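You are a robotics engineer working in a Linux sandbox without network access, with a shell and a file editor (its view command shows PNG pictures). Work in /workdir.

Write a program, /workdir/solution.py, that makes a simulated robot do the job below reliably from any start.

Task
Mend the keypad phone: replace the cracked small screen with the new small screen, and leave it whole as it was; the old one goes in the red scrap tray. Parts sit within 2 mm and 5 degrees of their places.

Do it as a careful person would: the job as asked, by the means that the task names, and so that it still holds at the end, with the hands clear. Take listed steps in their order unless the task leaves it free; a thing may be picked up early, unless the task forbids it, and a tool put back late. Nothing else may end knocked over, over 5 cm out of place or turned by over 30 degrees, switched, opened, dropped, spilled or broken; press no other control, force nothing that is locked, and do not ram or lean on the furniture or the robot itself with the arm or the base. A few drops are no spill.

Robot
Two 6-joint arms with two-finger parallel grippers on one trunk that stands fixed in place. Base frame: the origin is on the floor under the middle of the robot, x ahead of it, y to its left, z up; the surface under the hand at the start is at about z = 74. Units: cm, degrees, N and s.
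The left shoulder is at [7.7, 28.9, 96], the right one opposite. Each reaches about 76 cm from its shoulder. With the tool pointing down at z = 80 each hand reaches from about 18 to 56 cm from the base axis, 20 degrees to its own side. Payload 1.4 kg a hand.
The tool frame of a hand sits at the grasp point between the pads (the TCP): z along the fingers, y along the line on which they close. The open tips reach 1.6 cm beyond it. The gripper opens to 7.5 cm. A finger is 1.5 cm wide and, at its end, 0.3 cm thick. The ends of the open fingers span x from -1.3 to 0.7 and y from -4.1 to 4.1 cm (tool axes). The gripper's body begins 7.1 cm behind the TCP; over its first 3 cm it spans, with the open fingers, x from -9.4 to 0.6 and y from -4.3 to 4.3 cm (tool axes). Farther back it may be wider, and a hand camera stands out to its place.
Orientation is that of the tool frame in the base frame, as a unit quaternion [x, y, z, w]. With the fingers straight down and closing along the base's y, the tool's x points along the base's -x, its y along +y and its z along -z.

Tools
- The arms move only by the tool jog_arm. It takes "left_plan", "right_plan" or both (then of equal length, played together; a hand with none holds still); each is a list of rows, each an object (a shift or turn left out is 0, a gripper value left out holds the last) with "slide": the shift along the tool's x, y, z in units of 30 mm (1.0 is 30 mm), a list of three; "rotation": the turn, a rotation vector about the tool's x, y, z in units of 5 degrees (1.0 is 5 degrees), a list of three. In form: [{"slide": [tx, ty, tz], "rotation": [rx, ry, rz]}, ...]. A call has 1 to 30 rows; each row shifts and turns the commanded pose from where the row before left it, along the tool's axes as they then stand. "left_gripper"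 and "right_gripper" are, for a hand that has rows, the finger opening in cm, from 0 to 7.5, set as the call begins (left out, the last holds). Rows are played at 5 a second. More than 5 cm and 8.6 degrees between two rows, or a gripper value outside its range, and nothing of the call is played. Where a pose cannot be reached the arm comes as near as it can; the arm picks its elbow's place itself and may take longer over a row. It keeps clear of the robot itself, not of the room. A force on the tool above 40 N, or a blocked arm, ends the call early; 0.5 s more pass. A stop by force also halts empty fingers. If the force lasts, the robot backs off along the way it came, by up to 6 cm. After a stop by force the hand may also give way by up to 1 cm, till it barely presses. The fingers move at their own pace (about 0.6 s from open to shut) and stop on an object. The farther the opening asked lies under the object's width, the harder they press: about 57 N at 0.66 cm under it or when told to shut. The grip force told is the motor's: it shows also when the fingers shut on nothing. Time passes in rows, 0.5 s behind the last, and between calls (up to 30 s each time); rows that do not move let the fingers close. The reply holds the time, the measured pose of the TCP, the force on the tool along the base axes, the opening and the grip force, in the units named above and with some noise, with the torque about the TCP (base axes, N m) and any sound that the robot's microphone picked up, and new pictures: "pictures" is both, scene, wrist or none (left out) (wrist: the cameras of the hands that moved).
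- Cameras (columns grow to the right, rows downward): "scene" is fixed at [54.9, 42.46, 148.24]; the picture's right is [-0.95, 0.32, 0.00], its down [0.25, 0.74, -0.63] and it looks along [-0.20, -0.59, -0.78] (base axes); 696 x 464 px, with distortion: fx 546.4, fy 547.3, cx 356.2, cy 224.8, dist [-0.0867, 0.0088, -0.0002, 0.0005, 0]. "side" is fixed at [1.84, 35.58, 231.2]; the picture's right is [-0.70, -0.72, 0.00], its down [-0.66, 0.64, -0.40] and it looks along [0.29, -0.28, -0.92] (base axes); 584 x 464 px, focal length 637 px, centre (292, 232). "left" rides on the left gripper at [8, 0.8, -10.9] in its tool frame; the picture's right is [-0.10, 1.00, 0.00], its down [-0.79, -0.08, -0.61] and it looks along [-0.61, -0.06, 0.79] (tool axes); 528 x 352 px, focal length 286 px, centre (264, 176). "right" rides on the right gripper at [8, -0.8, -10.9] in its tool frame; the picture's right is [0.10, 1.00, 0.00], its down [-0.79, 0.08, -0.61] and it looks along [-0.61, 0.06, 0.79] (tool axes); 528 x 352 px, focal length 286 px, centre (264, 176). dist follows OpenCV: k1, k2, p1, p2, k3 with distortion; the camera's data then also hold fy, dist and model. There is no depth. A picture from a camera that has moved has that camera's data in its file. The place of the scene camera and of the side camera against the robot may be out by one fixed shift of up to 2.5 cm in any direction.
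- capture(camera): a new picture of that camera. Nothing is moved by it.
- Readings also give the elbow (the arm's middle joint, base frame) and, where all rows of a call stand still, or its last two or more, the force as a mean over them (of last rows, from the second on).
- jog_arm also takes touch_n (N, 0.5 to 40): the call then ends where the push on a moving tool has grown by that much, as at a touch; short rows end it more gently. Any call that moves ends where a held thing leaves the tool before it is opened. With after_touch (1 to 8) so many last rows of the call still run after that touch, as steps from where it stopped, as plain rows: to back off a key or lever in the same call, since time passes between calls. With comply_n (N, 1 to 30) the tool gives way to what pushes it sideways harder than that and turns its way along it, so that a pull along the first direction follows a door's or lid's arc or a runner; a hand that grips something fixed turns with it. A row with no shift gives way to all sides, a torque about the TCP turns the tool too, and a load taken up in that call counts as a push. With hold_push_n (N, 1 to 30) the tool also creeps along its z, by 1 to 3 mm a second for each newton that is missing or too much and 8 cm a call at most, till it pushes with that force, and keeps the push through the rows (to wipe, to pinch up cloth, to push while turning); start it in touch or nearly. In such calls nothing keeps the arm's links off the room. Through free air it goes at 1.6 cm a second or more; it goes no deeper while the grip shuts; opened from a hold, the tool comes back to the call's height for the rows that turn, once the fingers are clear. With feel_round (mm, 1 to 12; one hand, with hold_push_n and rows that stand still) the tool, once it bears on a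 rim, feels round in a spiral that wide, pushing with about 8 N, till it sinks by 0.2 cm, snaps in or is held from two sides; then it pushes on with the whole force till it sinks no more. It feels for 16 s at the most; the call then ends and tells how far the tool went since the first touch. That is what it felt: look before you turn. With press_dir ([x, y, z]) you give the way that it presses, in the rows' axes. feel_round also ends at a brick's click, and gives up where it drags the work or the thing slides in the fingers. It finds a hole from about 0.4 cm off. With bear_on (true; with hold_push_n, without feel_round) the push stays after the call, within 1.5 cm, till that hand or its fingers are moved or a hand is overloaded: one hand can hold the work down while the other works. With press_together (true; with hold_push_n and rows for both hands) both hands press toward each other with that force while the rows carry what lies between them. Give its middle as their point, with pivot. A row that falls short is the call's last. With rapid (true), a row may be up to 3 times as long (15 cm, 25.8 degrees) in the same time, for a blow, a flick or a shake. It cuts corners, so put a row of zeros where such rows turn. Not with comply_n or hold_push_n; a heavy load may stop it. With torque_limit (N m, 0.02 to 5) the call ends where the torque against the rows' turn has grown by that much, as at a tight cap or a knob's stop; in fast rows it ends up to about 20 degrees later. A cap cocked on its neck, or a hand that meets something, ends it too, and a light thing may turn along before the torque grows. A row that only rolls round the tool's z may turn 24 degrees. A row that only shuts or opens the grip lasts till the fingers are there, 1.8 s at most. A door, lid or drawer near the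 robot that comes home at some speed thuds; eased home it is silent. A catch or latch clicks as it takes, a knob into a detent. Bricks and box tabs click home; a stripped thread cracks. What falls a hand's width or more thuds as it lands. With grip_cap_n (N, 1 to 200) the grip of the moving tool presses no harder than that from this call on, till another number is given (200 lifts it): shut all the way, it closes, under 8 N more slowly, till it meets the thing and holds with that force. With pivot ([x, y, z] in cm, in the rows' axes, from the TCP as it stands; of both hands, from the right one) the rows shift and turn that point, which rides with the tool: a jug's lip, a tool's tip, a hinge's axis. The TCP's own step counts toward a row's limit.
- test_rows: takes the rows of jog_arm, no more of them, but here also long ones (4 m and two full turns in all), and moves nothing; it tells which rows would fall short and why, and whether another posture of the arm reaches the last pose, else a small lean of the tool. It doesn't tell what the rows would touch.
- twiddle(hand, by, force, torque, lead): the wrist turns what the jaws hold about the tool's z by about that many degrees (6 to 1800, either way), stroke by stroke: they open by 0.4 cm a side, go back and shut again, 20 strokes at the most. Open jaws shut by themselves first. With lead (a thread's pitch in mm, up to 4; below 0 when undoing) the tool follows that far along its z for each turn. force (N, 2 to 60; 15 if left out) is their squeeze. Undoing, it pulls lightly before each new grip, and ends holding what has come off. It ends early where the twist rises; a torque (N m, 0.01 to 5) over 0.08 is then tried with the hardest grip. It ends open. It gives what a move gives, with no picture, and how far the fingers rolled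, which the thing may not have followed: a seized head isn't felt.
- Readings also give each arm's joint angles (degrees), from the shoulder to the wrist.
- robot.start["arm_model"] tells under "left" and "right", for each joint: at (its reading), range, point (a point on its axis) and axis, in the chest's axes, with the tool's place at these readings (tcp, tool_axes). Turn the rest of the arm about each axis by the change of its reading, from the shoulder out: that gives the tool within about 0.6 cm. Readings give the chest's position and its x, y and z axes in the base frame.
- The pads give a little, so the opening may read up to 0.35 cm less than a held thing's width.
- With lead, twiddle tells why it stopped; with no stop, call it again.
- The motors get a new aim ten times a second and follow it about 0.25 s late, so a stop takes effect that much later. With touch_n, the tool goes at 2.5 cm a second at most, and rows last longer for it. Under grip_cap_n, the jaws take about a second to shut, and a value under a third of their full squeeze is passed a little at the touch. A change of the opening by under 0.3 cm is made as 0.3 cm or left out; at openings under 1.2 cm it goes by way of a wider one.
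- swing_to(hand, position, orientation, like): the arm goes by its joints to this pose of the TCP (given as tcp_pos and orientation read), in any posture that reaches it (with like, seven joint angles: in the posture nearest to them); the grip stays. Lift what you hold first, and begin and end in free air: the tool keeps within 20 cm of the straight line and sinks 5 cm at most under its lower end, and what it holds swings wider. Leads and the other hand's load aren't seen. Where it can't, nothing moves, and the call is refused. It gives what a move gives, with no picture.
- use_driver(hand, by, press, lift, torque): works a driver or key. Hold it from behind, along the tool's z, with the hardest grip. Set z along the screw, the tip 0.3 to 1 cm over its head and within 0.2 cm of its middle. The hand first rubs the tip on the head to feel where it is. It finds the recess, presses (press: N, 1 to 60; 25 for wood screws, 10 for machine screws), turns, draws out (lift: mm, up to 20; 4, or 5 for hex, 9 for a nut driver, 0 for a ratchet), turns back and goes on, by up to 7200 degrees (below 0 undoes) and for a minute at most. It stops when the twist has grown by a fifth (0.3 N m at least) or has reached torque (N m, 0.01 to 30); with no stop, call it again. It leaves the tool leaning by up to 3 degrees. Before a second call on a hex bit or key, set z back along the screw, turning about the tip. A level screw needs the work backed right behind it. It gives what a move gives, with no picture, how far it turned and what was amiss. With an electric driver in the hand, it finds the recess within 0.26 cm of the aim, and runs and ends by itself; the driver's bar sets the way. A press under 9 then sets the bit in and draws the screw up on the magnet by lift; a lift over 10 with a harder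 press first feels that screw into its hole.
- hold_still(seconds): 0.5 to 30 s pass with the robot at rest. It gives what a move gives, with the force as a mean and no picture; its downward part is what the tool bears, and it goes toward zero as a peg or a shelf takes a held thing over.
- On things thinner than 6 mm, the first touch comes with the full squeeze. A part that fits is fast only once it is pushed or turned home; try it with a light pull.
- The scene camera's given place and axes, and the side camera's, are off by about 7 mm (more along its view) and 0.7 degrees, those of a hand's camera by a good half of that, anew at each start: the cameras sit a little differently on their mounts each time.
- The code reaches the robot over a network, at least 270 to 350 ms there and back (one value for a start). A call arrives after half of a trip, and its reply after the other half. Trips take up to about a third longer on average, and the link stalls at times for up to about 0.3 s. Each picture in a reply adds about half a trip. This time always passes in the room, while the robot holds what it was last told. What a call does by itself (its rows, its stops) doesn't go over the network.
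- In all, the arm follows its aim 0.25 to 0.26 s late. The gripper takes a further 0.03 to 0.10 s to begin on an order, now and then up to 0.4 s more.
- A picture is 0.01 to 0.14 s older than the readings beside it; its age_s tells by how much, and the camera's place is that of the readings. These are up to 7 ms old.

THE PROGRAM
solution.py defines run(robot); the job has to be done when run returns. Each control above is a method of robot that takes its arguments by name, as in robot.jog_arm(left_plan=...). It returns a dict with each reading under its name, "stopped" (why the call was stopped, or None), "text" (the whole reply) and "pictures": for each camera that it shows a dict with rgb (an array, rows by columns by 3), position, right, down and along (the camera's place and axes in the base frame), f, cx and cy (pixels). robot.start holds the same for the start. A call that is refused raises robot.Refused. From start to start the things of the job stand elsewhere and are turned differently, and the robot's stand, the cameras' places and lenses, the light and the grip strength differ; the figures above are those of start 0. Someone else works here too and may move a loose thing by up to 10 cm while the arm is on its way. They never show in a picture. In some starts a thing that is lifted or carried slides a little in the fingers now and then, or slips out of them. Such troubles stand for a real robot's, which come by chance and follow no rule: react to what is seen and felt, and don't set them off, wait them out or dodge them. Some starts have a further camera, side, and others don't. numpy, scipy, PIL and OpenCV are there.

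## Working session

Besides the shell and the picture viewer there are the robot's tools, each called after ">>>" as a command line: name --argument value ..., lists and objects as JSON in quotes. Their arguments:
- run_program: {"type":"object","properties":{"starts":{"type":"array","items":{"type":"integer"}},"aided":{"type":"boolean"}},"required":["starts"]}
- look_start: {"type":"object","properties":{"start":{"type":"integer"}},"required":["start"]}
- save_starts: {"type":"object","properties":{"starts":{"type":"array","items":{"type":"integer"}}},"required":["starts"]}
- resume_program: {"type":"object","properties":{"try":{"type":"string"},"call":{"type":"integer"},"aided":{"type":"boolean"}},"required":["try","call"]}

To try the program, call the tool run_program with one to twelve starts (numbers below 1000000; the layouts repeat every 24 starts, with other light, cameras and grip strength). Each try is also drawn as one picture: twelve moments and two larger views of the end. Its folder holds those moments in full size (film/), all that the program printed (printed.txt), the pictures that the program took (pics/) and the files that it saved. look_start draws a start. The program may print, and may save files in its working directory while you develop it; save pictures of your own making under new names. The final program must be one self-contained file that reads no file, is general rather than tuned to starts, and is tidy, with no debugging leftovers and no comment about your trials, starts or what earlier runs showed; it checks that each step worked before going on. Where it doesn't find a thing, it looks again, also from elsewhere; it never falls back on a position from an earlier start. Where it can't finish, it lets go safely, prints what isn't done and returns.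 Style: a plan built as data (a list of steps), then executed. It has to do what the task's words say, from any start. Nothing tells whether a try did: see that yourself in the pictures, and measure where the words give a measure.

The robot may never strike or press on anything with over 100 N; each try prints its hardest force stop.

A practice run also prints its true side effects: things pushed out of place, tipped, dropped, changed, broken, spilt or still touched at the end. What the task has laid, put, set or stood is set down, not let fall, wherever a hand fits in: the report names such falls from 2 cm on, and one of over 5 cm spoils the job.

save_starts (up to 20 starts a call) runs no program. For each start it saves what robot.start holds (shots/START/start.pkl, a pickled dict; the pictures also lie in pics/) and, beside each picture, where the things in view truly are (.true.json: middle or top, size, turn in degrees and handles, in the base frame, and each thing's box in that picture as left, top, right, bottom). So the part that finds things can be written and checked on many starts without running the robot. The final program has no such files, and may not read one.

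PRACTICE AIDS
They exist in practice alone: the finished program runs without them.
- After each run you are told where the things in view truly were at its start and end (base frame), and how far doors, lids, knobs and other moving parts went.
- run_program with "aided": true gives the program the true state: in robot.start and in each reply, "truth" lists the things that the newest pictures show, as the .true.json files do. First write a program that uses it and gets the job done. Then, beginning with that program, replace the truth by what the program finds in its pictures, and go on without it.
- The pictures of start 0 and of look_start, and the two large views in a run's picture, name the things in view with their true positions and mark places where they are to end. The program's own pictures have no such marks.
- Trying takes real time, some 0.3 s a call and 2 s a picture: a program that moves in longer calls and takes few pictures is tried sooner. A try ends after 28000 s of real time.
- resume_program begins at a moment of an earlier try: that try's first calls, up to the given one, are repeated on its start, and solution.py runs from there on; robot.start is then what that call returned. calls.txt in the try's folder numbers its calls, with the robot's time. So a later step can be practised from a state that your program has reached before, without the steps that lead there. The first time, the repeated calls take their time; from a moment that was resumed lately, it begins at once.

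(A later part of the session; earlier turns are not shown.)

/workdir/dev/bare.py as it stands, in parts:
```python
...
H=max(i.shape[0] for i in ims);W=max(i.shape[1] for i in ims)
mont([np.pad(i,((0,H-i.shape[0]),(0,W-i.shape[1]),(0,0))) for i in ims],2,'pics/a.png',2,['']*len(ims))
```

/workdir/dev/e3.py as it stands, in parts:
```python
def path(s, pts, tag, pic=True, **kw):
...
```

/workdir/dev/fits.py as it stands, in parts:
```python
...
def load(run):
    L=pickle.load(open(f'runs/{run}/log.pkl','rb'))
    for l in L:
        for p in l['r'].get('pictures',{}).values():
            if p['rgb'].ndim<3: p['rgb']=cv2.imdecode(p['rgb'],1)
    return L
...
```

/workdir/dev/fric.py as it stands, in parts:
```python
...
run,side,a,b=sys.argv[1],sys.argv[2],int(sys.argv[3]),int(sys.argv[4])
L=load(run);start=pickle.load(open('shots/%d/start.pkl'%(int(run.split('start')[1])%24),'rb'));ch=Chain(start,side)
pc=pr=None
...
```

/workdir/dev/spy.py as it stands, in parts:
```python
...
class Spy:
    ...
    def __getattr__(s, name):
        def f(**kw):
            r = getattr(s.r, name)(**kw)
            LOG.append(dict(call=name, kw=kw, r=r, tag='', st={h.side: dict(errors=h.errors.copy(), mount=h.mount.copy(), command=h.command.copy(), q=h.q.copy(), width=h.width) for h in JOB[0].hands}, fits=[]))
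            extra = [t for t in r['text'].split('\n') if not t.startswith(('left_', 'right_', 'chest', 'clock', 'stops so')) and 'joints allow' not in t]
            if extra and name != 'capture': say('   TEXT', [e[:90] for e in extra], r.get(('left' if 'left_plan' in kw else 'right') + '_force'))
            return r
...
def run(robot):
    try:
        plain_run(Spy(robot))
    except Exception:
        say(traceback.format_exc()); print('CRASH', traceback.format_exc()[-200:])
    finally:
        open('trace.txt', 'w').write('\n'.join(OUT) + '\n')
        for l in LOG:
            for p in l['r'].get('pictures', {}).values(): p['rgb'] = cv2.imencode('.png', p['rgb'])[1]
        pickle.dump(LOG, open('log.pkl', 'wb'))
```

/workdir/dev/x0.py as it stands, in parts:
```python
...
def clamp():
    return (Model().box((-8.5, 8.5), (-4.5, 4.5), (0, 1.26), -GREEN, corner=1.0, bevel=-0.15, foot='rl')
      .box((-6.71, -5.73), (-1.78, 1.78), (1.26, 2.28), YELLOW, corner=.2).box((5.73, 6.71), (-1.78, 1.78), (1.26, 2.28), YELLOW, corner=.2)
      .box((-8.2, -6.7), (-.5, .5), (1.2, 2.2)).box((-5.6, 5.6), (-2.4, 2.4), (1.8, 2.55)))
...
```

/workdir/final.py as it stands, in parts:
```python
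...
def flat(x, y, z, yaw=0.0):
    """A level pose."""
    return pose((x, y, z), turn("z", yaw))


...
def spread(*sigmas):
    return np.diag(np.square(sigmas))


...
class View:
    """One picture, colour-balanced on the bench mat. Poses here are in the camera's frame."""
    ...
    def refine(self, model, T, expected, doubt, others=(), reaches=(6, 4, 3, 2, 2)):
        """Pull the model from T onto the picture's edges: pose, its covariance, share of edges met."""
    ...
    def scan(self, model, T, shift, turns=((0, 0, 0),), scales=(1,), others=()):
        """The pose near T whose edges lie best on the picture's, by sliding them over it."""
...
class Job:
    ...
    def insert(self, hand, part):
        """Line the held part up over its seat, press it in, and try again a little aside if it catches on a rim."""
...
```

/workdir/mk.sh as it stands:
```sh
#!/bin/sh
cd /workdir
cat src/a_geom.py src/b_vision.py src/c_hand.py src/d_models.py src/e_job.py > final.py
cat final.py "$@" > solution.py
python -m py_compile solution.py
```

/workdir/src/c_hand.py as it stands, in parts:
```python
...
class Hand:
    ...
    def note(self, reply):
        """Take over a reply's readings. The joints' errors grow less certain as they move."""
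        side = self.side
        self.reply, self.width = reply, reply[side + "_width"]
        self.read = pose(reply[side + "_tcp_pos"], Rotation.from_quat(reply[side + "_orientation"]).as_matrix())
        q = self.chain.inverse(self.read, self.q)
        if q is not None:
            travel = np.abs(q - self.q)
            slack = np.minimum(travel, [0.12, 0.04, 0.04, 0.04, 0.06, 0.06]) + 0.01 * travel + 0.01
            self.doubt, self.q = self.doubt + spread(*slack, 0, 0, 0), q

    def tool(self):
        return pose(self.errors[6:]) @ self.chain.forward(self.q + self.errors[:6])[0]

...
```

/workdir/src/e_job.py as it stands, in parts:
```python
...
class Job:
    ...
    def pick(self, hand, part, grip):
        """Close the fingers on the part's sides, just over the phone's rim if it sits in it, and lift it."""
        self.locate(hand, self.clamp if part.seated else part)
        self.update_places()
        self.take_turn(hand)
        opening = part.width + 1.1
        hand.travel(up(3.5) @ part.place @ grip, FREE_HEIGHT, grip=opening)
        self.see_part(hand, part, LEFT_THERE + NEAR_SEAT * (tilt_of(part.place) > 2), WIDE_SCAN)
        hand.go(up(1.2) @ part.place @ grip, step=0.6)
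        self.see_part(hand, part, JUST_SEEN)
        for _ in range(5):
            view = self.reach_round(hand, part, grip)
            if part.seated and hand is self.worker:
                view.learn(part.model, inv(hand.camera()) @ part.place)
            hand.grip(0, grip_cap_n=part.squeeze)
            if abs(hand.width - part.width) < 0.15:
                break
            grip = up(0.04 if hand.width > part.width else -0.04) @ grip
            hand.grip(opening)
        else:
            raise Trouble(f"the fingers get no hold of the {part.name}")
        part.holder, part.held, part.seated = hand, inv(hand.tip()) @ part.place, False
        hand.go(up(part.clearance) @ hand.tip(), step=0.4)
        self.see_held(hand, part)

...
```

```bash
cd /workdir && cp final.py dev/final_024.py && ./mk.sh dev/spy.py; ls runs/024_start44/pics | wc -l; tail -42 runs/024_start44/calls.txt | tr '\n' ';'
```

```text
134
104 158.8 s capture;105 160.6 s jog_arm;106 160.8 s capture;107 162.6 s jog_arm;108 165.4 s jog_arm;109 165.7 s capture;110 167.9 s jog_arm;111 168.3 s capture;112 170.2 s jog_arm;113 170.4 s capture;114 172.4 s jog_arm;115 172.7 s capture;116 174.5 s jog_arm;117 178.3 s jog_arm;118 178.6 s capture;119 180.8 s jog_arm;120 181.1 s capture;121 183.0 s jog_arm;122 183.3 s capture;123 185.4 s jog_arm;124 185.8 s capture;125 187.6 s jog_arm;126 191.8 s jog_arm;127 192.1 s capture;128 194.4 s jog_arm;129 194.7 s capture;130 196.4 s jog_arm;131 196.8 s capture;132 198.7 s jog_arm;133 199.0 s capture;134 200.8 s jog_arm;135 203.1 s jog_arm;136 203.4 s capture;137 205.7 s jog_arm;138 205.9 s capture;139 207.7 s jog_arm;140 208.0 s capture;141 210.1 s jog_arm;142 210.4 s capture;143 212.4 s jog_arm;144 214.0 s jog_arm;145 217.8 s jog_arm;
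```

>>> run_program --starts '[44,48,50]' --aided true

```text
start 44: the program ran to its end; ended at 326 s after 222 calls; force stops 0; side effects: none; picture: runs/025_start44/film.png
truly, at the start (base frame, cm): new small screen middle [43.9, 15.8, 75.3], turned -73.0 degrees; steel carrier middle [51.0, -6.0, 76.9], turned -90.0 degrees; keypad middle [48.4, -6.0, 77.4], turned -90.0 degrees; keypad phone body middle [51.0, -6.0, 76.3], turned -90.0 degrees; blue phone cover middle [51.0, -6.0, 77.0], turned -90.0 degrees; cracked small screen middle [53.6, -6.0, 76.8], turned -90.0 degrees; red scrap tray top [48.6, -31.1, 74.4], turned -62.0 degrees; blue parts tray middle [43.9, 15.8, 74.5], turned -73.0 degrees; phone clamp middle [51.0, -6.0, 75.2], turned -90.0 degrees; red scrap tray middle [48.6, -31.1, 74.5], turned -62.0 degrees
truly, at the end (base frame, cm): new small screen middle [53.6, -6.0, 76.8], turned -90.0 degrees; steel carrier middle [51.0, -6.0, 76.9], turned -90.0 degrees; keypad middle [48.4, -6.1, 77.4], turned -90.0 degrees; keypad phone body middle [51.0, -6.0, 76.3], turned -90.0 degrees; blue phone cover middle [51.0, -6.0, 77.0], turned -90.0 degrees; cracked small screen middle [48.7, -31.0, 74.6], turned -89.0 degrees; red scrap tray top [48.6, -31.1, 74.4], turned -62.0 degrees; blue parts tray middle [43.9, 15.8, 74.5], turned -73.0 degrees; red scrap tray middle [48.6, -31.1, 74.5], turned -62.0 degrees; phone clamp middle [51.0, -6.0, 75.2], turned -90.0 degrees
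put the carrier and the keypad back: the right hand was stopped: stopped in row 3 (right hand): the held thing left the tool; the commanded pose is now the measured one
The phone is mended.

start 48: the program ran to its end; ended at 343 s after 231 calls; force stops 0; side effects: none; picture: runs/025_start48/film.png
truly, at the start (base frame, cm): new small screen middle [45.9, 14.4, 75.3], turned -119.0 degrees; steel carrier middle [51.0, -6.0, 76.9], turned -90.0 degrees; keypad middle [48.4, -6.0, 77.4], turned -90.0 degrees; keypad phone body middle [51.0, -6.0, 76.3], turned -90.0 degrees; blue phone cover middle [51.0, -6.0, 77.0], turned -90.0 degrees; cracked small screen middle [53.6, -6.0, 76.8], turned -90.0 degrees; red scrap tray top [51.7, -27.1, 74.4], turned -114.0 degrees; red scrap tray middle [51.7, -27.1, 74.5], turned -114.0 degrees; phone clamp middle [51.0, -6.0, 75.2], turned -90.0 degrees; blue parts tray middle [45.9, 14.4, 74.5], turned -119.0 degrees; keypad phone leaflet middle [75.8, -4.4, 87.3], turned -93.0 degrees
truly, at the end (base frame, cm): new small screen middle [53.6, -6.0, 76.8], turned -90.0 degrees; steel carrier middle [51.0, -6.0, 76.9], turned -90.0 degrees; keypad middle [48.4, -6.0, 77.4], turned -90.0 degrees; keypad phone body middle [51.0, -6.0, 76.3], turned -90.0 degrees; blue phone cover middle [51.0, -6.0, 77.0], turned -90.0 degrees; cracked small screen middle [51.7, -27.3, 74.6], turned -85.0 degrees; red scrap tray top [51.7, -27.1, 74.4], turned -114.0 degrees; blue parts tray middle [45.9, 14.4, 74.5], turned -119.0 degrees; red scrap tray middle [51.7, -27.1, 74.5], turned -114.0 degrees; phone clamp middle [51.0, -6.0, 75.2], turned -90.0 degrees
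press the cover home: the cover does not sit right
The phone is mended.

start 50: the program ran to its end; ended at 292 s after 192 calls; force stops 0; side effects: none; picture: runs/025_start50/film.png
truly, at the start (base frame, cm): new small screen middle [48.9, 16.2, 75.3], turned -94.0 degrees; steel carrier middle [51.0, -6.0, 76.9], turned -90.0 degrees; keypad middle [48.4, -6.0, 77.4], turned -90.0 degrees; keypad phone body middle [51.0, -6.0, 76.3], turned -90.0 degrees; blue phone cover middle [51.0, -6.0, 77.0], turned -90.0 degrees; cracked small screen middle [53.6, -6.0, 76.8], turned -90.0 degrees; red scrap tray top [50.2, -19.8, 74.4], turned -78.0 degrees; red scrap tray middle [50.2, -19.8, 74.5], turned -78.0 degrees; phone clamp middle [51.0, -6.0, 75.2], turned -90.0 degrees; blue parts tray middle [48.9, 16.2, 74.5], turned -94.0 degrees
truly, at the end (base frame, cm): new small screen middle [53.6, -6.0, 76.8], turned -90.0 degrees; steel carrier middle [51.0, -6.0, 76.9], turned -90.0 degrees; keypad middle [48.4, -6.0, 77.4], turned -90.0 degrees; keypad phone body middle [51.0, -6.0, 76.3], turned -90.0 degrees; blue phone cover middle [51.0, -6.0, 77.0], turned -90.0 degrees; cracked small screen middle [50.5, -20.0, 74.6], turned -77.0 degrees; red scrap tray top [50.2, -19.8, 74.4], turned -78.0 degrees; red scrap tray middle [50.2, -19.8, 74.5], turned -78.0 degrees; blue parts tray middle [48.9, 16.2, 74.5], turned -94.0 degrees; phone clamp middle [51.0, -6.0, 75.2], turned -90.0 degrees
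The phone is mended.
```

```bash
cd /workdir && ls runs/024_start44/pics | grep png | tr '\n' ' '; cat runs/024_start44/pics/$(ls runs/024_start44/pics | grep json | tail -1) | head -c 600; sed -n 55,104p runs/024_start44/calls.txt | tr '\n' ';'; echo; grep -n "held thing" -B8 -A12 runs/025_start44/trace.txt | cut -c1-170; grep -n "does not sit right" -B10 -A12 runs/025_start48/trace.txt | cut -c1-190
```

```text
000_left.png 000_right.png 000_scene.png 000_side.png 003_left.png 006_left.png 008_left.png 011_left.png 015_right.png 017_right.png 019_right.png 022_right.png 024_right.png 027_right.png 029_right.png 031_right.png 035_right.png 038_right.png 041_right.png 046_right.png 048_right.png 051_right.png 053_right.png 055_right.png 058_right.png 060_right.png 064_right.png 066_right.png 069_right.png 074_right.png 076_right.png 079_right.png 081_right.png 085_right.png 087_right.png 090_right.png 092_right.png 095_right.png 097_right.png 101_right.png 103_right.png 105_right.png 108_right.png 111_right.png 113_right.png 116_right.png 118_right.png 122_right.png 124_right.png 126_right.png 128_right.png 132_right.png 134_right.png 136_right.png 139_right.png 142_right.png 144_right.png 147_right.png 149_right.png 152_right.png 155_right.png 157_right.png 159_right.png 162_right.png 165_right.png 167_right.png 169_right.png {"position": [35.63, -21.11, 85.49], "right": [-0.085, 0.9957, -0.0374], "down": [0.7169, 0.0872, 0.6917], "along": [0.692, 0.032, -0.7212], "f": 285.8, "cx": 264.0, "cy": 176.0, "age_s": 0.048}55 90.6 s jog_arm;56 90.9 s capture;57 92.2 s jog_arm;58 93.8 s jog_arm;59 95.8 s jog_arm;60 96.2 s capture;61 99.9 s jog_arm;62 100.3 s capture;63 102.1 s jog_arm;64 102.4 s capture;65 104.4 s jog_arm;66 104.7 s capture;67 107.7 s jog_arm;68 109.1 s jog_arm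;69 109.4 s capture;70 113.2 s jog_arm;71 113.5 s capture;72 114.9 s jog_arm;73 115.3 s capture;74 117.5 s jog_arm;75 117.9 s capture;76 119.9 s jog_arm;77 120.2 s capture;78 122.2 s jog_arm;79 122.5 s capture;80 124.3 s jog_arm;81 129.2 s jog_arm;82 129.5 s capture;83 131.8 s jog_arm;84 132.1 s capture;85 133.9 s jog_arm;86 134.2 s capture;87 136.3 s jog_arm;88 136.6 s capture;89 138.3 s jog_arm;90 140.4 s jog_arm;91 140.8 s capture;92 143.0 s jog_arm;93 143.3 s capture;94 145.4 s jog_arm;95 145.7 s capture;96 147.7 s jog_arm;97 148.0 s capture;98 149.8 s jog_arm;99 153.8 s jog_arm;100 154.1 s capture;101 156.5 s jog_arm;102 156.8 s capture;103 158.5 s jog_arm;104 158.8 s capture;
104-#141 held carrier 0.77  [ 0.02 -0.    0.03  0.26 -0.39  0.16] w 3.94 true [51.2, -6.3, 78.2] 0.0 0
105-#141 see phone 0.88  carrier [ 0.15 -0.29  1.35  0.25  0.33 -0.2 ] F [-3.6, -2.1, 1.4] 
106-#143 held carrier 0.76  [ 0.01 -0.01  0.04  0.28 -0.33  0.12] w 3.94 true [51.0, -6.0, 77.4] 0.0 0
107-#143 see phone 0.93  carrier [ 0.   -0.03  0.56 -0.02  0.29 -0.  ] F [-1.1, -1.0, 0.1] 
108-#145 held carrier 0.79  [ 0.01 -0.01  0.03  0.25 -0.42  0.05] w 3.94 true [51.1, -6.0, 77.0] 0.0 0
109-#145 see phone 0.84  carrier [ 0.02  0.04  0.14 -0.01 -0.1  -0.16] F [-1.6, -1.0, 6.5] 
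110-#147 held carrier 0.79  [ 0.02 -0.01  0.03  0.23 -0.52  0.06] w 3.94 true [51.0, -6.0, 77.0] 0.0 0
111-#147 see phone 0.89  carrier [ 0.04  0.03  0.09 -0.05 -0.33 -0.13] F [-1.5, -0.8, 8.5] 
112:#149    TEXT ['stopped in row 3 (right hand): the held thing left the tool; the commanded pose is now the'] [-1.4, -0.4, -1.1]
113:#149 !!TROUBLE the right hand was stopped: stopped in row 3 (right hand): the held thing left the tool; the commanded pose is now the measured one
114-#149 == pick right carrier 
115-#151 see carrier 0.93 tip [-0.18 -0.08  3.35 -0.01  0.15 -0.06] at [52.22 -7.74 76.74  0.02 -0.28 -3.22] true [51.0, -6.0, 76.9] 0.0 0
116-#153 see carrier 0.92 tip [ 0.11  0.01  1.46  0.18 -0.1  -0.07] at [52.22 -7.75 76.74  0.02 -0.28 -3.2 ] true [51.0, -6.0, 76.9] 0.0 0
117-#155 see carrier 0.83 tip [-0.02 -0.08  0.15  0.06 -0.1  -0.11] at [52.21 -7.74 76.74  0.02 -0.28 -3.27] true [51.0, -6.0, 76.9] 0.0 0
118-#157 see carrier 0.79 tip [ 0.03 -0.06 -0.03  0.06 -0.13 -0.01] at [52.21 -7.73 76.74  0.02 -0.28 -3.27] true [51.0, -6.0, 76.9] 0.0 0
119-#158 grip 3.94 57.5
120-#160 held carrier 0.79  [-0.02 -0.01  0.03 -0.09  0.03  0.07] w 3.94 true [51.0, -5.9, 77.9] 0.0 1
121-#160 == insert right carrier
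122-#162 held carrier 0.43  [ 0.01 -0.01  0.01 -0.13 -0.07  0.24] w 3.94 true [49.9, -11.5, 78.0] 0.0 1
123-#162 see phone 0.94  at [52.16 -7.71 74.14  0.07  0.04 -2.87] carrier [-1.05 -5.52  1.02 -0.5   0.27 -0.19] F [2.7, 1.6, -1.1] 
124-#164 held carrier 0.77  [-0.02 -0.01  0.03 -0.13  0.09  0.25] w 3.94 true [51.1, -6.0, 78.3] 1.0 1
125-#164 see phone 0.92  carrier [0.11 0.05 1.44 0.36 0.2  0.58] F [-1.8, -0.3, -0.9] 
151-#192 see phone 0.95  cover [ 0.06  0.03  0.1   0.23 -0.17  0.09] F [0.0, 0.8, 7.1] 
152-#195 see phone 0.98  tip/carrier [ 0.44 -0.12  3.18] 
153-#195 see cover 1.00 tip [ 0.   -0.12  3.08 -0.37  0.07 -0.4 ] seat [ 0.05  0.03  0.12  0.47 -0.24  0.36] true [51.0, -6.0, 77.2] 0.0 0
154-#195 == fit cover
155-#197 grip 0.0 36.6
156-#198 see phone 1.00  at [51.58 -4.94 74.12 -0.06 -0.03 -0.47] 
157-#200 see phone 0.99  
158-#202 see phone 0.98  
159-#210 see phone 0.97  
160-#210 see cover 1.00 tip [ 0.55 -0.02  2.56 -0.24  0.22 -0.28] seat [ 0.05  0.02  0.12  0.26 -0.05  0.15] true [51.0, -6.0, 77.2] 0.0 0
161:#210 !!TROUBLE the cover does not sit right
162-#210 == fit cover
163-#212 grip 0.0 44.5
164-#213 see phone 0.97  at [51.58 -4.88 74.11 -0.06 -0.04 -0.33] 
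165-#215 see phone 0.99  
166-#217 see phone 0.98  
167-#218    TEXT ['heard: snap'] [-3.6, -1.0, 18.3]
168-#222 see phone 0.97  
169-#222 see cover 1.00 tip [ 0.52  0.05  2.76  0.32 -0.2  -0.16] seat [-0.   -0.    0.01  0.06  0.07  0.04] true [51.0, -6.0, 77.0] 0.0 0
170-#222 == find scrap tray right
171-#224 spot right scrap tray [ 52.25 -26.    74.   -24.  ]
172-#226 spot right scrap tray [ 52.25 -26.    74.   -24.  ]
173-#226 see scrap tray 1.00  at [ 52.24 -26.13  74.     0.03   0.03 -24.61] true [51.7, -27.1, 74.5] -24.0 0
```

```bash
cd /workdir && python - <<'E'
import pickle,glob
L=pickle.load(open('runs/025_start44/log.pkl','rb'))
for l in L[143:151]:
    r=l['r']
    if l['call']!='capture': print(r['clock'],r['right_tcp_pos'],r['right_width'],r['right_grasp_force'],len(l['kw']['right_plan']),{k:v for k,v in l['kw'].items() if 'plan' not in k},r['stopped'])
import numpy as np, collections
D=collections.defaultdict(list)
for f in glob.glob('runs/02[35]_start*/log.pkl'):
    L=pickle.load(open(f,'rb'))
    for l in L:
        for s in('left','right'):
            g=l['kw'].get(s+'_gripper')
            if g and len(l['kw'][s+'_plan'])==3: D[round(g,1)].append((round(l['r'][s+'_width']-g,2),l['r'][s+'_grasp_force']))
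for k,v in sorted(D.items()): print(k,len(v),sorted(v)[:4],sorted(v)[-2:])
E
for s in 48 50; do python - <<E
from PIL import Image
import glob
print($s,[f.split('/')[-1][:3] for f in sorted(glob.glob('runs/024_start$s/pics/*right.png'))][38:])
E
done; cat > dev/pm.py <<'E'
import sys,glob,cv2,numpy as np
run=sys.argv[1];ks=sys.argv[2].split(',');y0,y1,x0,x1=map(int,sys.argv[3].split(','));sc=float(sys.argv[4])
ims=[]
for k in ks:
    f=[f for f in glob.glob(f'runs/{run}/pics/{int(k):03d}_*.png') if 'left' in f or 'right' in f][0]
    im=cv2.resize(cv2.imread(f)[y0:y1,x0:x1],None,fx=sc,fy=sc,interpolation=cv2.INTER_CUBIC);cv2.putText(im,k,(4,16),0,.6,(0,255,255),1);ims.append(im)
n=max(1,1900//ims[0].shape[1]);ims+=[ims[0]*0]*(-len(ims)%n)
cv2.imwrite('pics/a.png',np.vstack([np.hstack(ims[i:i+n]) for i in range(0,len(ims),n)]))
E
python dev/pm.py 024_start44 17,19,22,24,79,81,85,87,90,92,95,97 0,300,40,490 1.0
```

```text
225.9 [50.65, -6.6, 78.03] 3.94 58.5 7 {} None
227.8 [50.66, -6.64, 77.94] 3.94 57.8 3 {} None
230.0 [50.67, -6.64, 77.65] 4.53 3.9 3 {'right_gripper': 4.5} None
231.2 [50.73, -6.64, 78.69] 4.46 0.1 6 {} stopped in row 3 (right hand): the held thing left the tool; the commanded pose is now the measured one
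232.9 [50.63, -6.8, 81.41] 5.05 0.1 4 {'right_gripper': 5.1} None
3.6 15 [(-0.06, 0.1), (-0.06, 0.1), (-0.05, 0.0), (-0.05, 0.0)] [(-0.02, 0.1), (0.0, 0.1)]
4.1 28 [(-0.02, 0.0), (-0.02, 0.0), (-0.02, 0.0), (-0.02, 0.0)] [(0.0, 0.1), (0.0, 0.1)]
4.5 16 [(-0.05, 0.1), (-0.05, 0.2), (-0.05, 0.3), (-0.04, 0.0)] [(0.06, 0.0), (0.06, 0.1)]
5.0 15 [(-0.06, 0.0), (-0.05, 0.0), (-0.05, 0.0), (-0.05, 0.1)] [(0.07, 0.1), (0.07, 0.2)]
5.2 15 [(-0.03, 0.0), (-0.03, 0.0), (-0.03, 0.1), (-0.03, 0.1)] [(0.0, 0.1), (0.0, 0.2)]
5.7 15 [(-0.02, 0.0), (-0.02, 0.0), (-0.02, 0.0), (-0.02, 0.0)] [(-0.01, 0.1), (-0.01, 0.1)]
7.5 17 [(-0.05, 0.0), (-0.05, 0.0), (-0.05, 0.0), (-0.05, 0.1)] [(0.01, 0.0), (0.02, 0.1)]
48 ['142', '145', '147', '149', '151', '153', '155', '158', '160', '162', '164', '166', '169', '172', '174', '176', '179', '184', '187', '189', '191', '193', '197', '199', '201', '203', '205', '209', '211', '213', '215', '218', '221', '223', '225', '227', '229', '231', '235', '238', '240', '242', '249', '251', '253', '255', '257']
50 ['144', '146', '148', '151', '153', '155', '157', '160', '163', '165', '167', '169', '171', '173', '177', '179', '181', '184', '186', '188', '190', '192', '194', '196', '199', '201', '203', '205', '207', '209', '214', '216', '218', '220', '222', '224', '228', '230', '232', '234', '236', '240', '242', '244', '246', '249', '252', '254', '256', '258', '261', '265', '267', '269', '271', '276', '278', '281', '283', '285']
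```

View /workdir/pics/a.png

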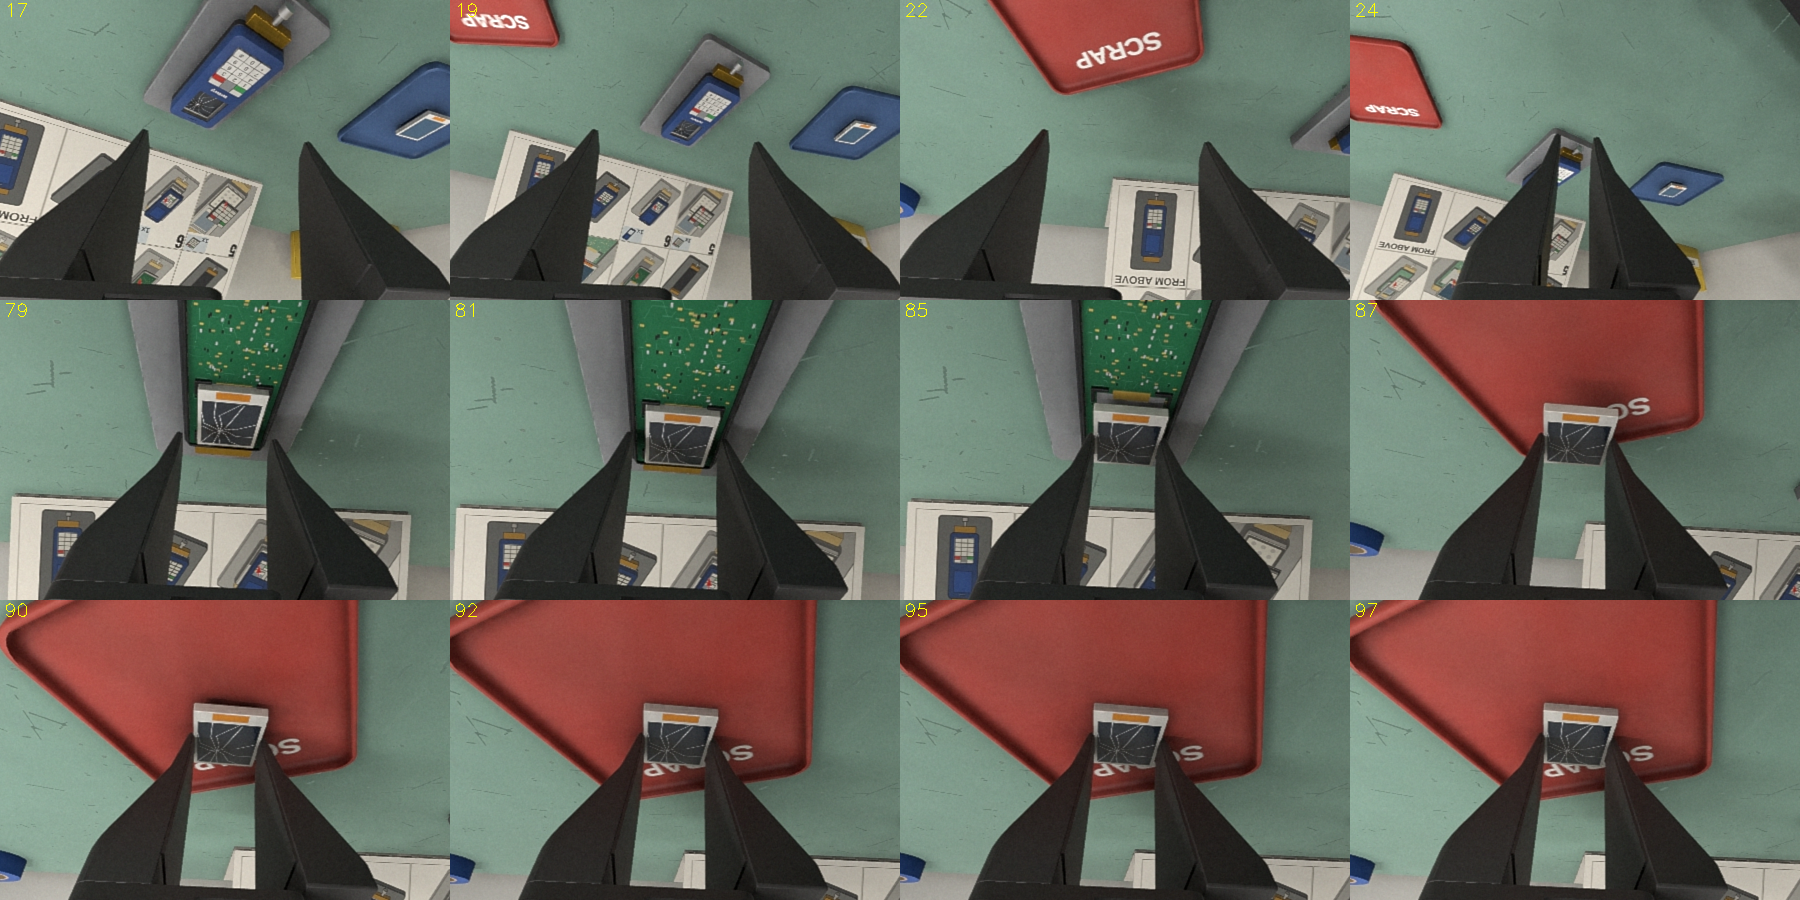

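```bash
cd /workdir && grep "scrap tray" runs/025_start44/trace.txt | cut -c1-150; grep -h "see scrap tray" runs/023_start*/trace.txt | awk '{print $5,$8,$9,$10,$11}' | tr '\n' ';' | cut -c1-1500; python dev/pm.py 024_start50 160,163,165,167,169,171,173,177,179,181,184,186,188,190,192,194,196,199,201,203,205,207,209,214,216,218,220,222 0,240,110,380 1.0
```

```text
#16 == find scrap tray right
#18 spot right scrap tray [ 55.75 -28.5   74.    30.  ]
#20 spot right scrap tray [ 55.25 -29.5   74.    18.  ]
#20 see scrap tray 0.04  at [ 55.25 -29.5   74.     0.     0.    18.  ] true [48.6, -31.1, 74.5] 28.0 0
#22 spot right scrap tray [ 48.75 -32.5   74.    24.  ]
#24 spot right scrap tray [ 49.   -32.25  74.    24.  ]
#24 see scrap tray 1.00  at [ 49.11 -32.3   74.01  -0.05   0.02  25.76] true [48.6, -31.1, 74.5] 28.0 0
#73 see scrap tray 1.00  at [ 49.02 -32.37  74.    -0.04   0.02  25.32] true [48.6, -31.1, 74.5] 28.0 0
#213 == find scrap tray right
#215 spot right scrap tray [ 48.5 -33.   74.   24. ]
#217 spot right scrap tray [ 48.5 -33.   74.   24. ]
#217 see scrap tray 1.00  at [ 48.55 -33.12  74.    -0.05   0.03  25.39] true [48.6, -31.1, 74.5] 28.0 0
1.00 50.77 -18.44 74. -0.01;1.00 50.77 -18.28 74. -0.01;1.00 50.7 -17.94 74.01 -0.01;1.00 52.72 -25.26 74. -0.;1.00 52.76 -25.01 73.99 -0.01;1.00 52.86 -24.67 73.99 0.;1.00 47.42 -14.88 73.95 -0.02;0.98 46.65 -14.9 73.96 -0.02;1.00 45.44 -14.99 74.01 -0.;1.00 53.56 -15.43 74. -0.01;1.00 53.24 -15.38 74.01 -0.01;1.00 53.11 -15.19 74. -0.;1.00 46.77 -19.42 73.99 -0.;1.00 46.58 -19.47 73.99 -0.;1.00 46.58 -19.22 73.99 0.;1.00 46.19 -0.91 74. -0.;1.00 46.88 -2.53 74. -0.01;1.00 46.53 -2.54 74.02 -0.01;0.86 47.22 -2.06 74. -0.02;1.00 50.53 -25.79 74. -0.01;1.00 50.5 -25.52 74. -0.02;1.00 50.87 -25.46 74. 0.;1.00 53.06 -12.99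 74. -0.;1.00 53.22 -12.73 73.99 -0.01;1.00 53.07 -12.37 74. 0.;1.00 -9.16 74. -0. -0.;1.00 -9.15 73.99 -0. -0.01;1.00 -8.98 74. -0. -0.;1.00 48.94 -13.35 74. -0.;1.00 48.61 -13.1 73.99 -0.01;1.00 48.74 -12.99 74.01 0.01;1.00 -4.89 73.99 -0.02 -0.01;0.85 -7.96 73.97 -0.02 0.01;0.86 -7.85 73.97 -0.02 0.01;1.00 -7.3 74. -0.04 0.03;1.00 47.47 -23.62 73.99 -0.01;1.00 47.5 -23.54 73.98 -0.01;1.00 47.35 -23.17 73.98 -0.02;
```

View /workdir/pics/a.png

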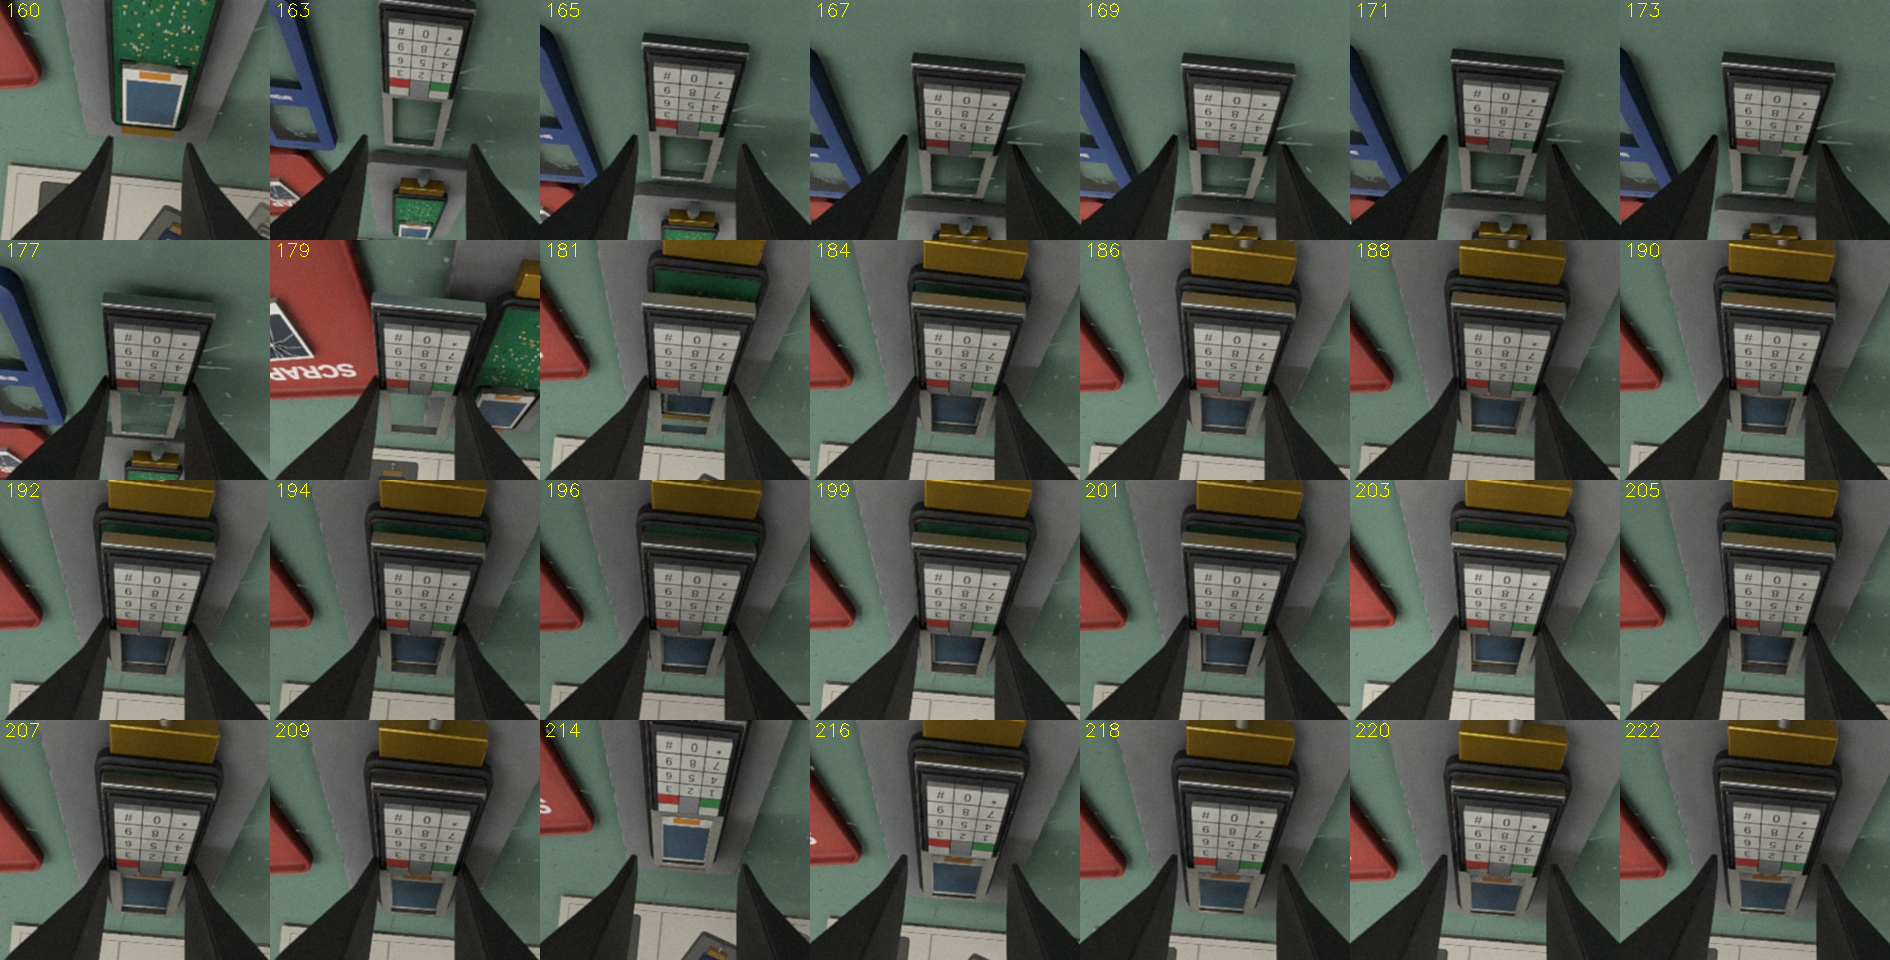

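```bash
cd /workdir && ls runs/024_start50/film; python - <<'E'
import cv2,glob,json,numpy as np,importlib.util,pickle,types
import sys; sys.path.insert(0,'.')
import final as F
# the clamp against the red tray, in each right-hand picture that shows both well enough; else by the stated camera
st=pickle.load(open('shots/2/start.pkl','rb'))
J=F.Job(types.SimpleNamespace(start=st))
prev=F.flat(51,-6,74)
for f in sorted(glob.glob('runs/024_start50/pics/*right.png'))[2:]:
    d=json.load(open(f[:-3]+'json')); d['rgb']=cv2.imread(f)[...,::-1].copy(); v=F.View(d)
    if abs(d['position'][0]-41)>5 or abs(d['position'][1]+6)>2.5: continue
    v.masked[135:]=1
    m=J.clamp.model; ex=F.inv(v.stated)@prev
    T,_,sh=v.refine(m,v.scan(m,ex,*F.WIDE_SCAN),ex,F.spread(1,1,1,4,4,4))
    P=v.stated@T
    if sh>.6: print(f[-13:-10],'%.2f'%sh,np.round(P[:3,3],2),end=' | ')
E
```

```text
00_0s.png
01_27s.png
02_45s.png
03_68s.png
04_86s.png
05_110s.png
06_129s.png
07_163s.png
08_194s.png
09_243s.png
10_287s.png
11_349s.png
080 0.92 [51.05 -5.3  74.4 ] | 083 0.77 [50.97 -5.38 74.36] | 085 0.62 [50.93 -5.41 74.33] | 089 0.96 [51.03 -5.41 74.43] | 148 0.95 [50.9  -5.19 74.37] | 151 0.99 [50.87 -5.2  74.37] | 153 0.98 [50.87 -5.19 74.37] | 155 0.98 [50.87 -5.2  74.37] | 157 0.62 [50.8  -5.19 74.34] | 160 0.95 [50.94 -5.07 74.47] | 184 0.77 [50.91 -5.17 74.42] | 192 0.65 [51.06 -5.39 74.54] | 194 0.74 [51.03 -5.39 74.48] | 196 0.71 [50.97 -5.44 74.37] | 201 0.69 [50.97 -5.27 74.46] | 203 0.69 [50.9  -5.18 74.48] | 205 0.74 [50.9  -5.17 74.46] | 207 0.68 [50.87 -5.21 74.36] | 228 0.65 [50.52 -5.55 74.57] | 234 0.73 [50.36 -5.45 74.46] | 
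```

```bash
cd /workdir && cat > dev/mock.py <<'E'
# replays a try's pictures through a build (readings are taken from the next picture's camera pose)
import sys,glob,json,cv2,pickle,types,numpy as np
from scipy.spatial.transform import Rotation
run,build=sys.argv[1],sys.argv[2]
G={}; exec(open(build).read(),G); exec(open('dev/spy.py').read().replace("open('trace.txt'","open('dev/mock_trace.txt'").replace("open('log.pkl'","open('dev/mock_log.pkl'"),G)
def pic(f):
    d=json.load(open(f[:-3]+'json')); d['rgb']=cv2.imread(f)[...,::-1].copy(); return d
files=[f for f in sorted(glob.glob(f'runs/{run}/pics/*.png')) if f.endswith(('left.png','right.png'))]
st=pickle.load(open('shots/%d/start.pkl'%(int(run.split('start')[1])%24),'rb'))
mount={}
for s in('left','right'):
    mount[s]=np.linalg.inv(G['View'](st['pictures'][s]).stated)@G['pose'](st[s+'_tcp_pos'],Rotation.from_quat(st[s+'_orientation']).as_matrix())
class R:
    Refused=KeyError
    def __init__(r):
        r.start=dict(st,pictures={s:pic(f'runs/{run}/pics/000_{s}.png') for s in mount}); r.files=files[2:]; r.w={s:7.49 for s in mount}
        for s in mount: r.start.update(r.read(s,r.start['pictures'][s]))
    def read(r,s,p):
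        T=G['View'](p).stated@mount[s]
        return {s+'_tcp_pos':T[:3,3],s+'_orientation':Rotation.from_matrix(T[:3,:3]).as_quat(),s+'_width':r.w[s],s+'_force':[0,0,0],s+'_grasp_force':0}
    def jog_arm(r,**k):
        s='left' if 'left_plan' in k else 'right'; g=k.get(s+'_gripper')
        if g is not None: r.w[s]=g or (0 if 'grip_cap_n' not in k else min((3.08,3.95,4.68),key=lambda w:abs(w+1.1-r.w[s])))
        f=[f for f in r.files if s in f[-10:]]
        return dict(r.read(s,pic(f[0])) if f else r.read(s,r.start['pictures'][s]),stopped=None,text='')
    def capture(r,camera):
        f=r.files.pop(0); assert camera in f[-10:],f
        G['say']('pic',f[-13:]); return dict(pictures={camera:pic(f)},text='')
G['wrap'](G['Hand'],'sight',after=lambda h,res,*a:G['say']('   err',h.errors,'dz %.2f'%(h.tool()-h.read)[2,3]))
G['run'](R())
E
timeout 500 python dev/mock.py 024_start44 dev/final_024.py | tail -3; grep -n -i "tray" -B2 dev/mock_trace.txt | cut -c1-160 | head -50
```

```text
                             ^^^^^^^^^^^^^^^^^
AssertionError: runs/024_start44/pics/097_right.png

32-#14    err [ 0.23 -0.29 -0.69 -3.66  0.33 -0.27 -1.71 -0.92 -0.06] dz 0.92
33-#14 see phone 0.88  at [51.65 -7.13 74.14  0.09  0.05 -2.32] 
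34:#14 == find scrap tray right
35-#15    TEXT [''] [0, 0, 0]
36-#15 pic 019_right.png
37:#16 spot right scrap tray [ 55.25 -29.5   74.    24.  ]
38-#17    TEXT [''] [0, 0, 0]
39-#17 pic 022_right.png
40:#18 spot right scrap tray [ 54. -30.  74.  24.]
41-#18    err [ 0.84 -1.24 -0.35 -3.65  0.36 -0.19  0.07 -0.33 -0.08] dz 1.29
42:#18 see scrap tray 0.77  at [ 51.53 -31.33  73.94  -0.01  -0.    26.55] 
--
139-#71 held cracked screen 1.00  [-0.05 -0.02 -0.1  -0.18 -0.27 -0.09] w 3.08 
140-#71    err [ 0.67 -0.36 -0.41 -3.64  0.12  0.01 -0.67 -1.19 -0.01] dz 0.73
141:#71 see scrap tray 1.00  at [ 50.08 -32.01  73.93  -0.01  -0.    26.28] 
```

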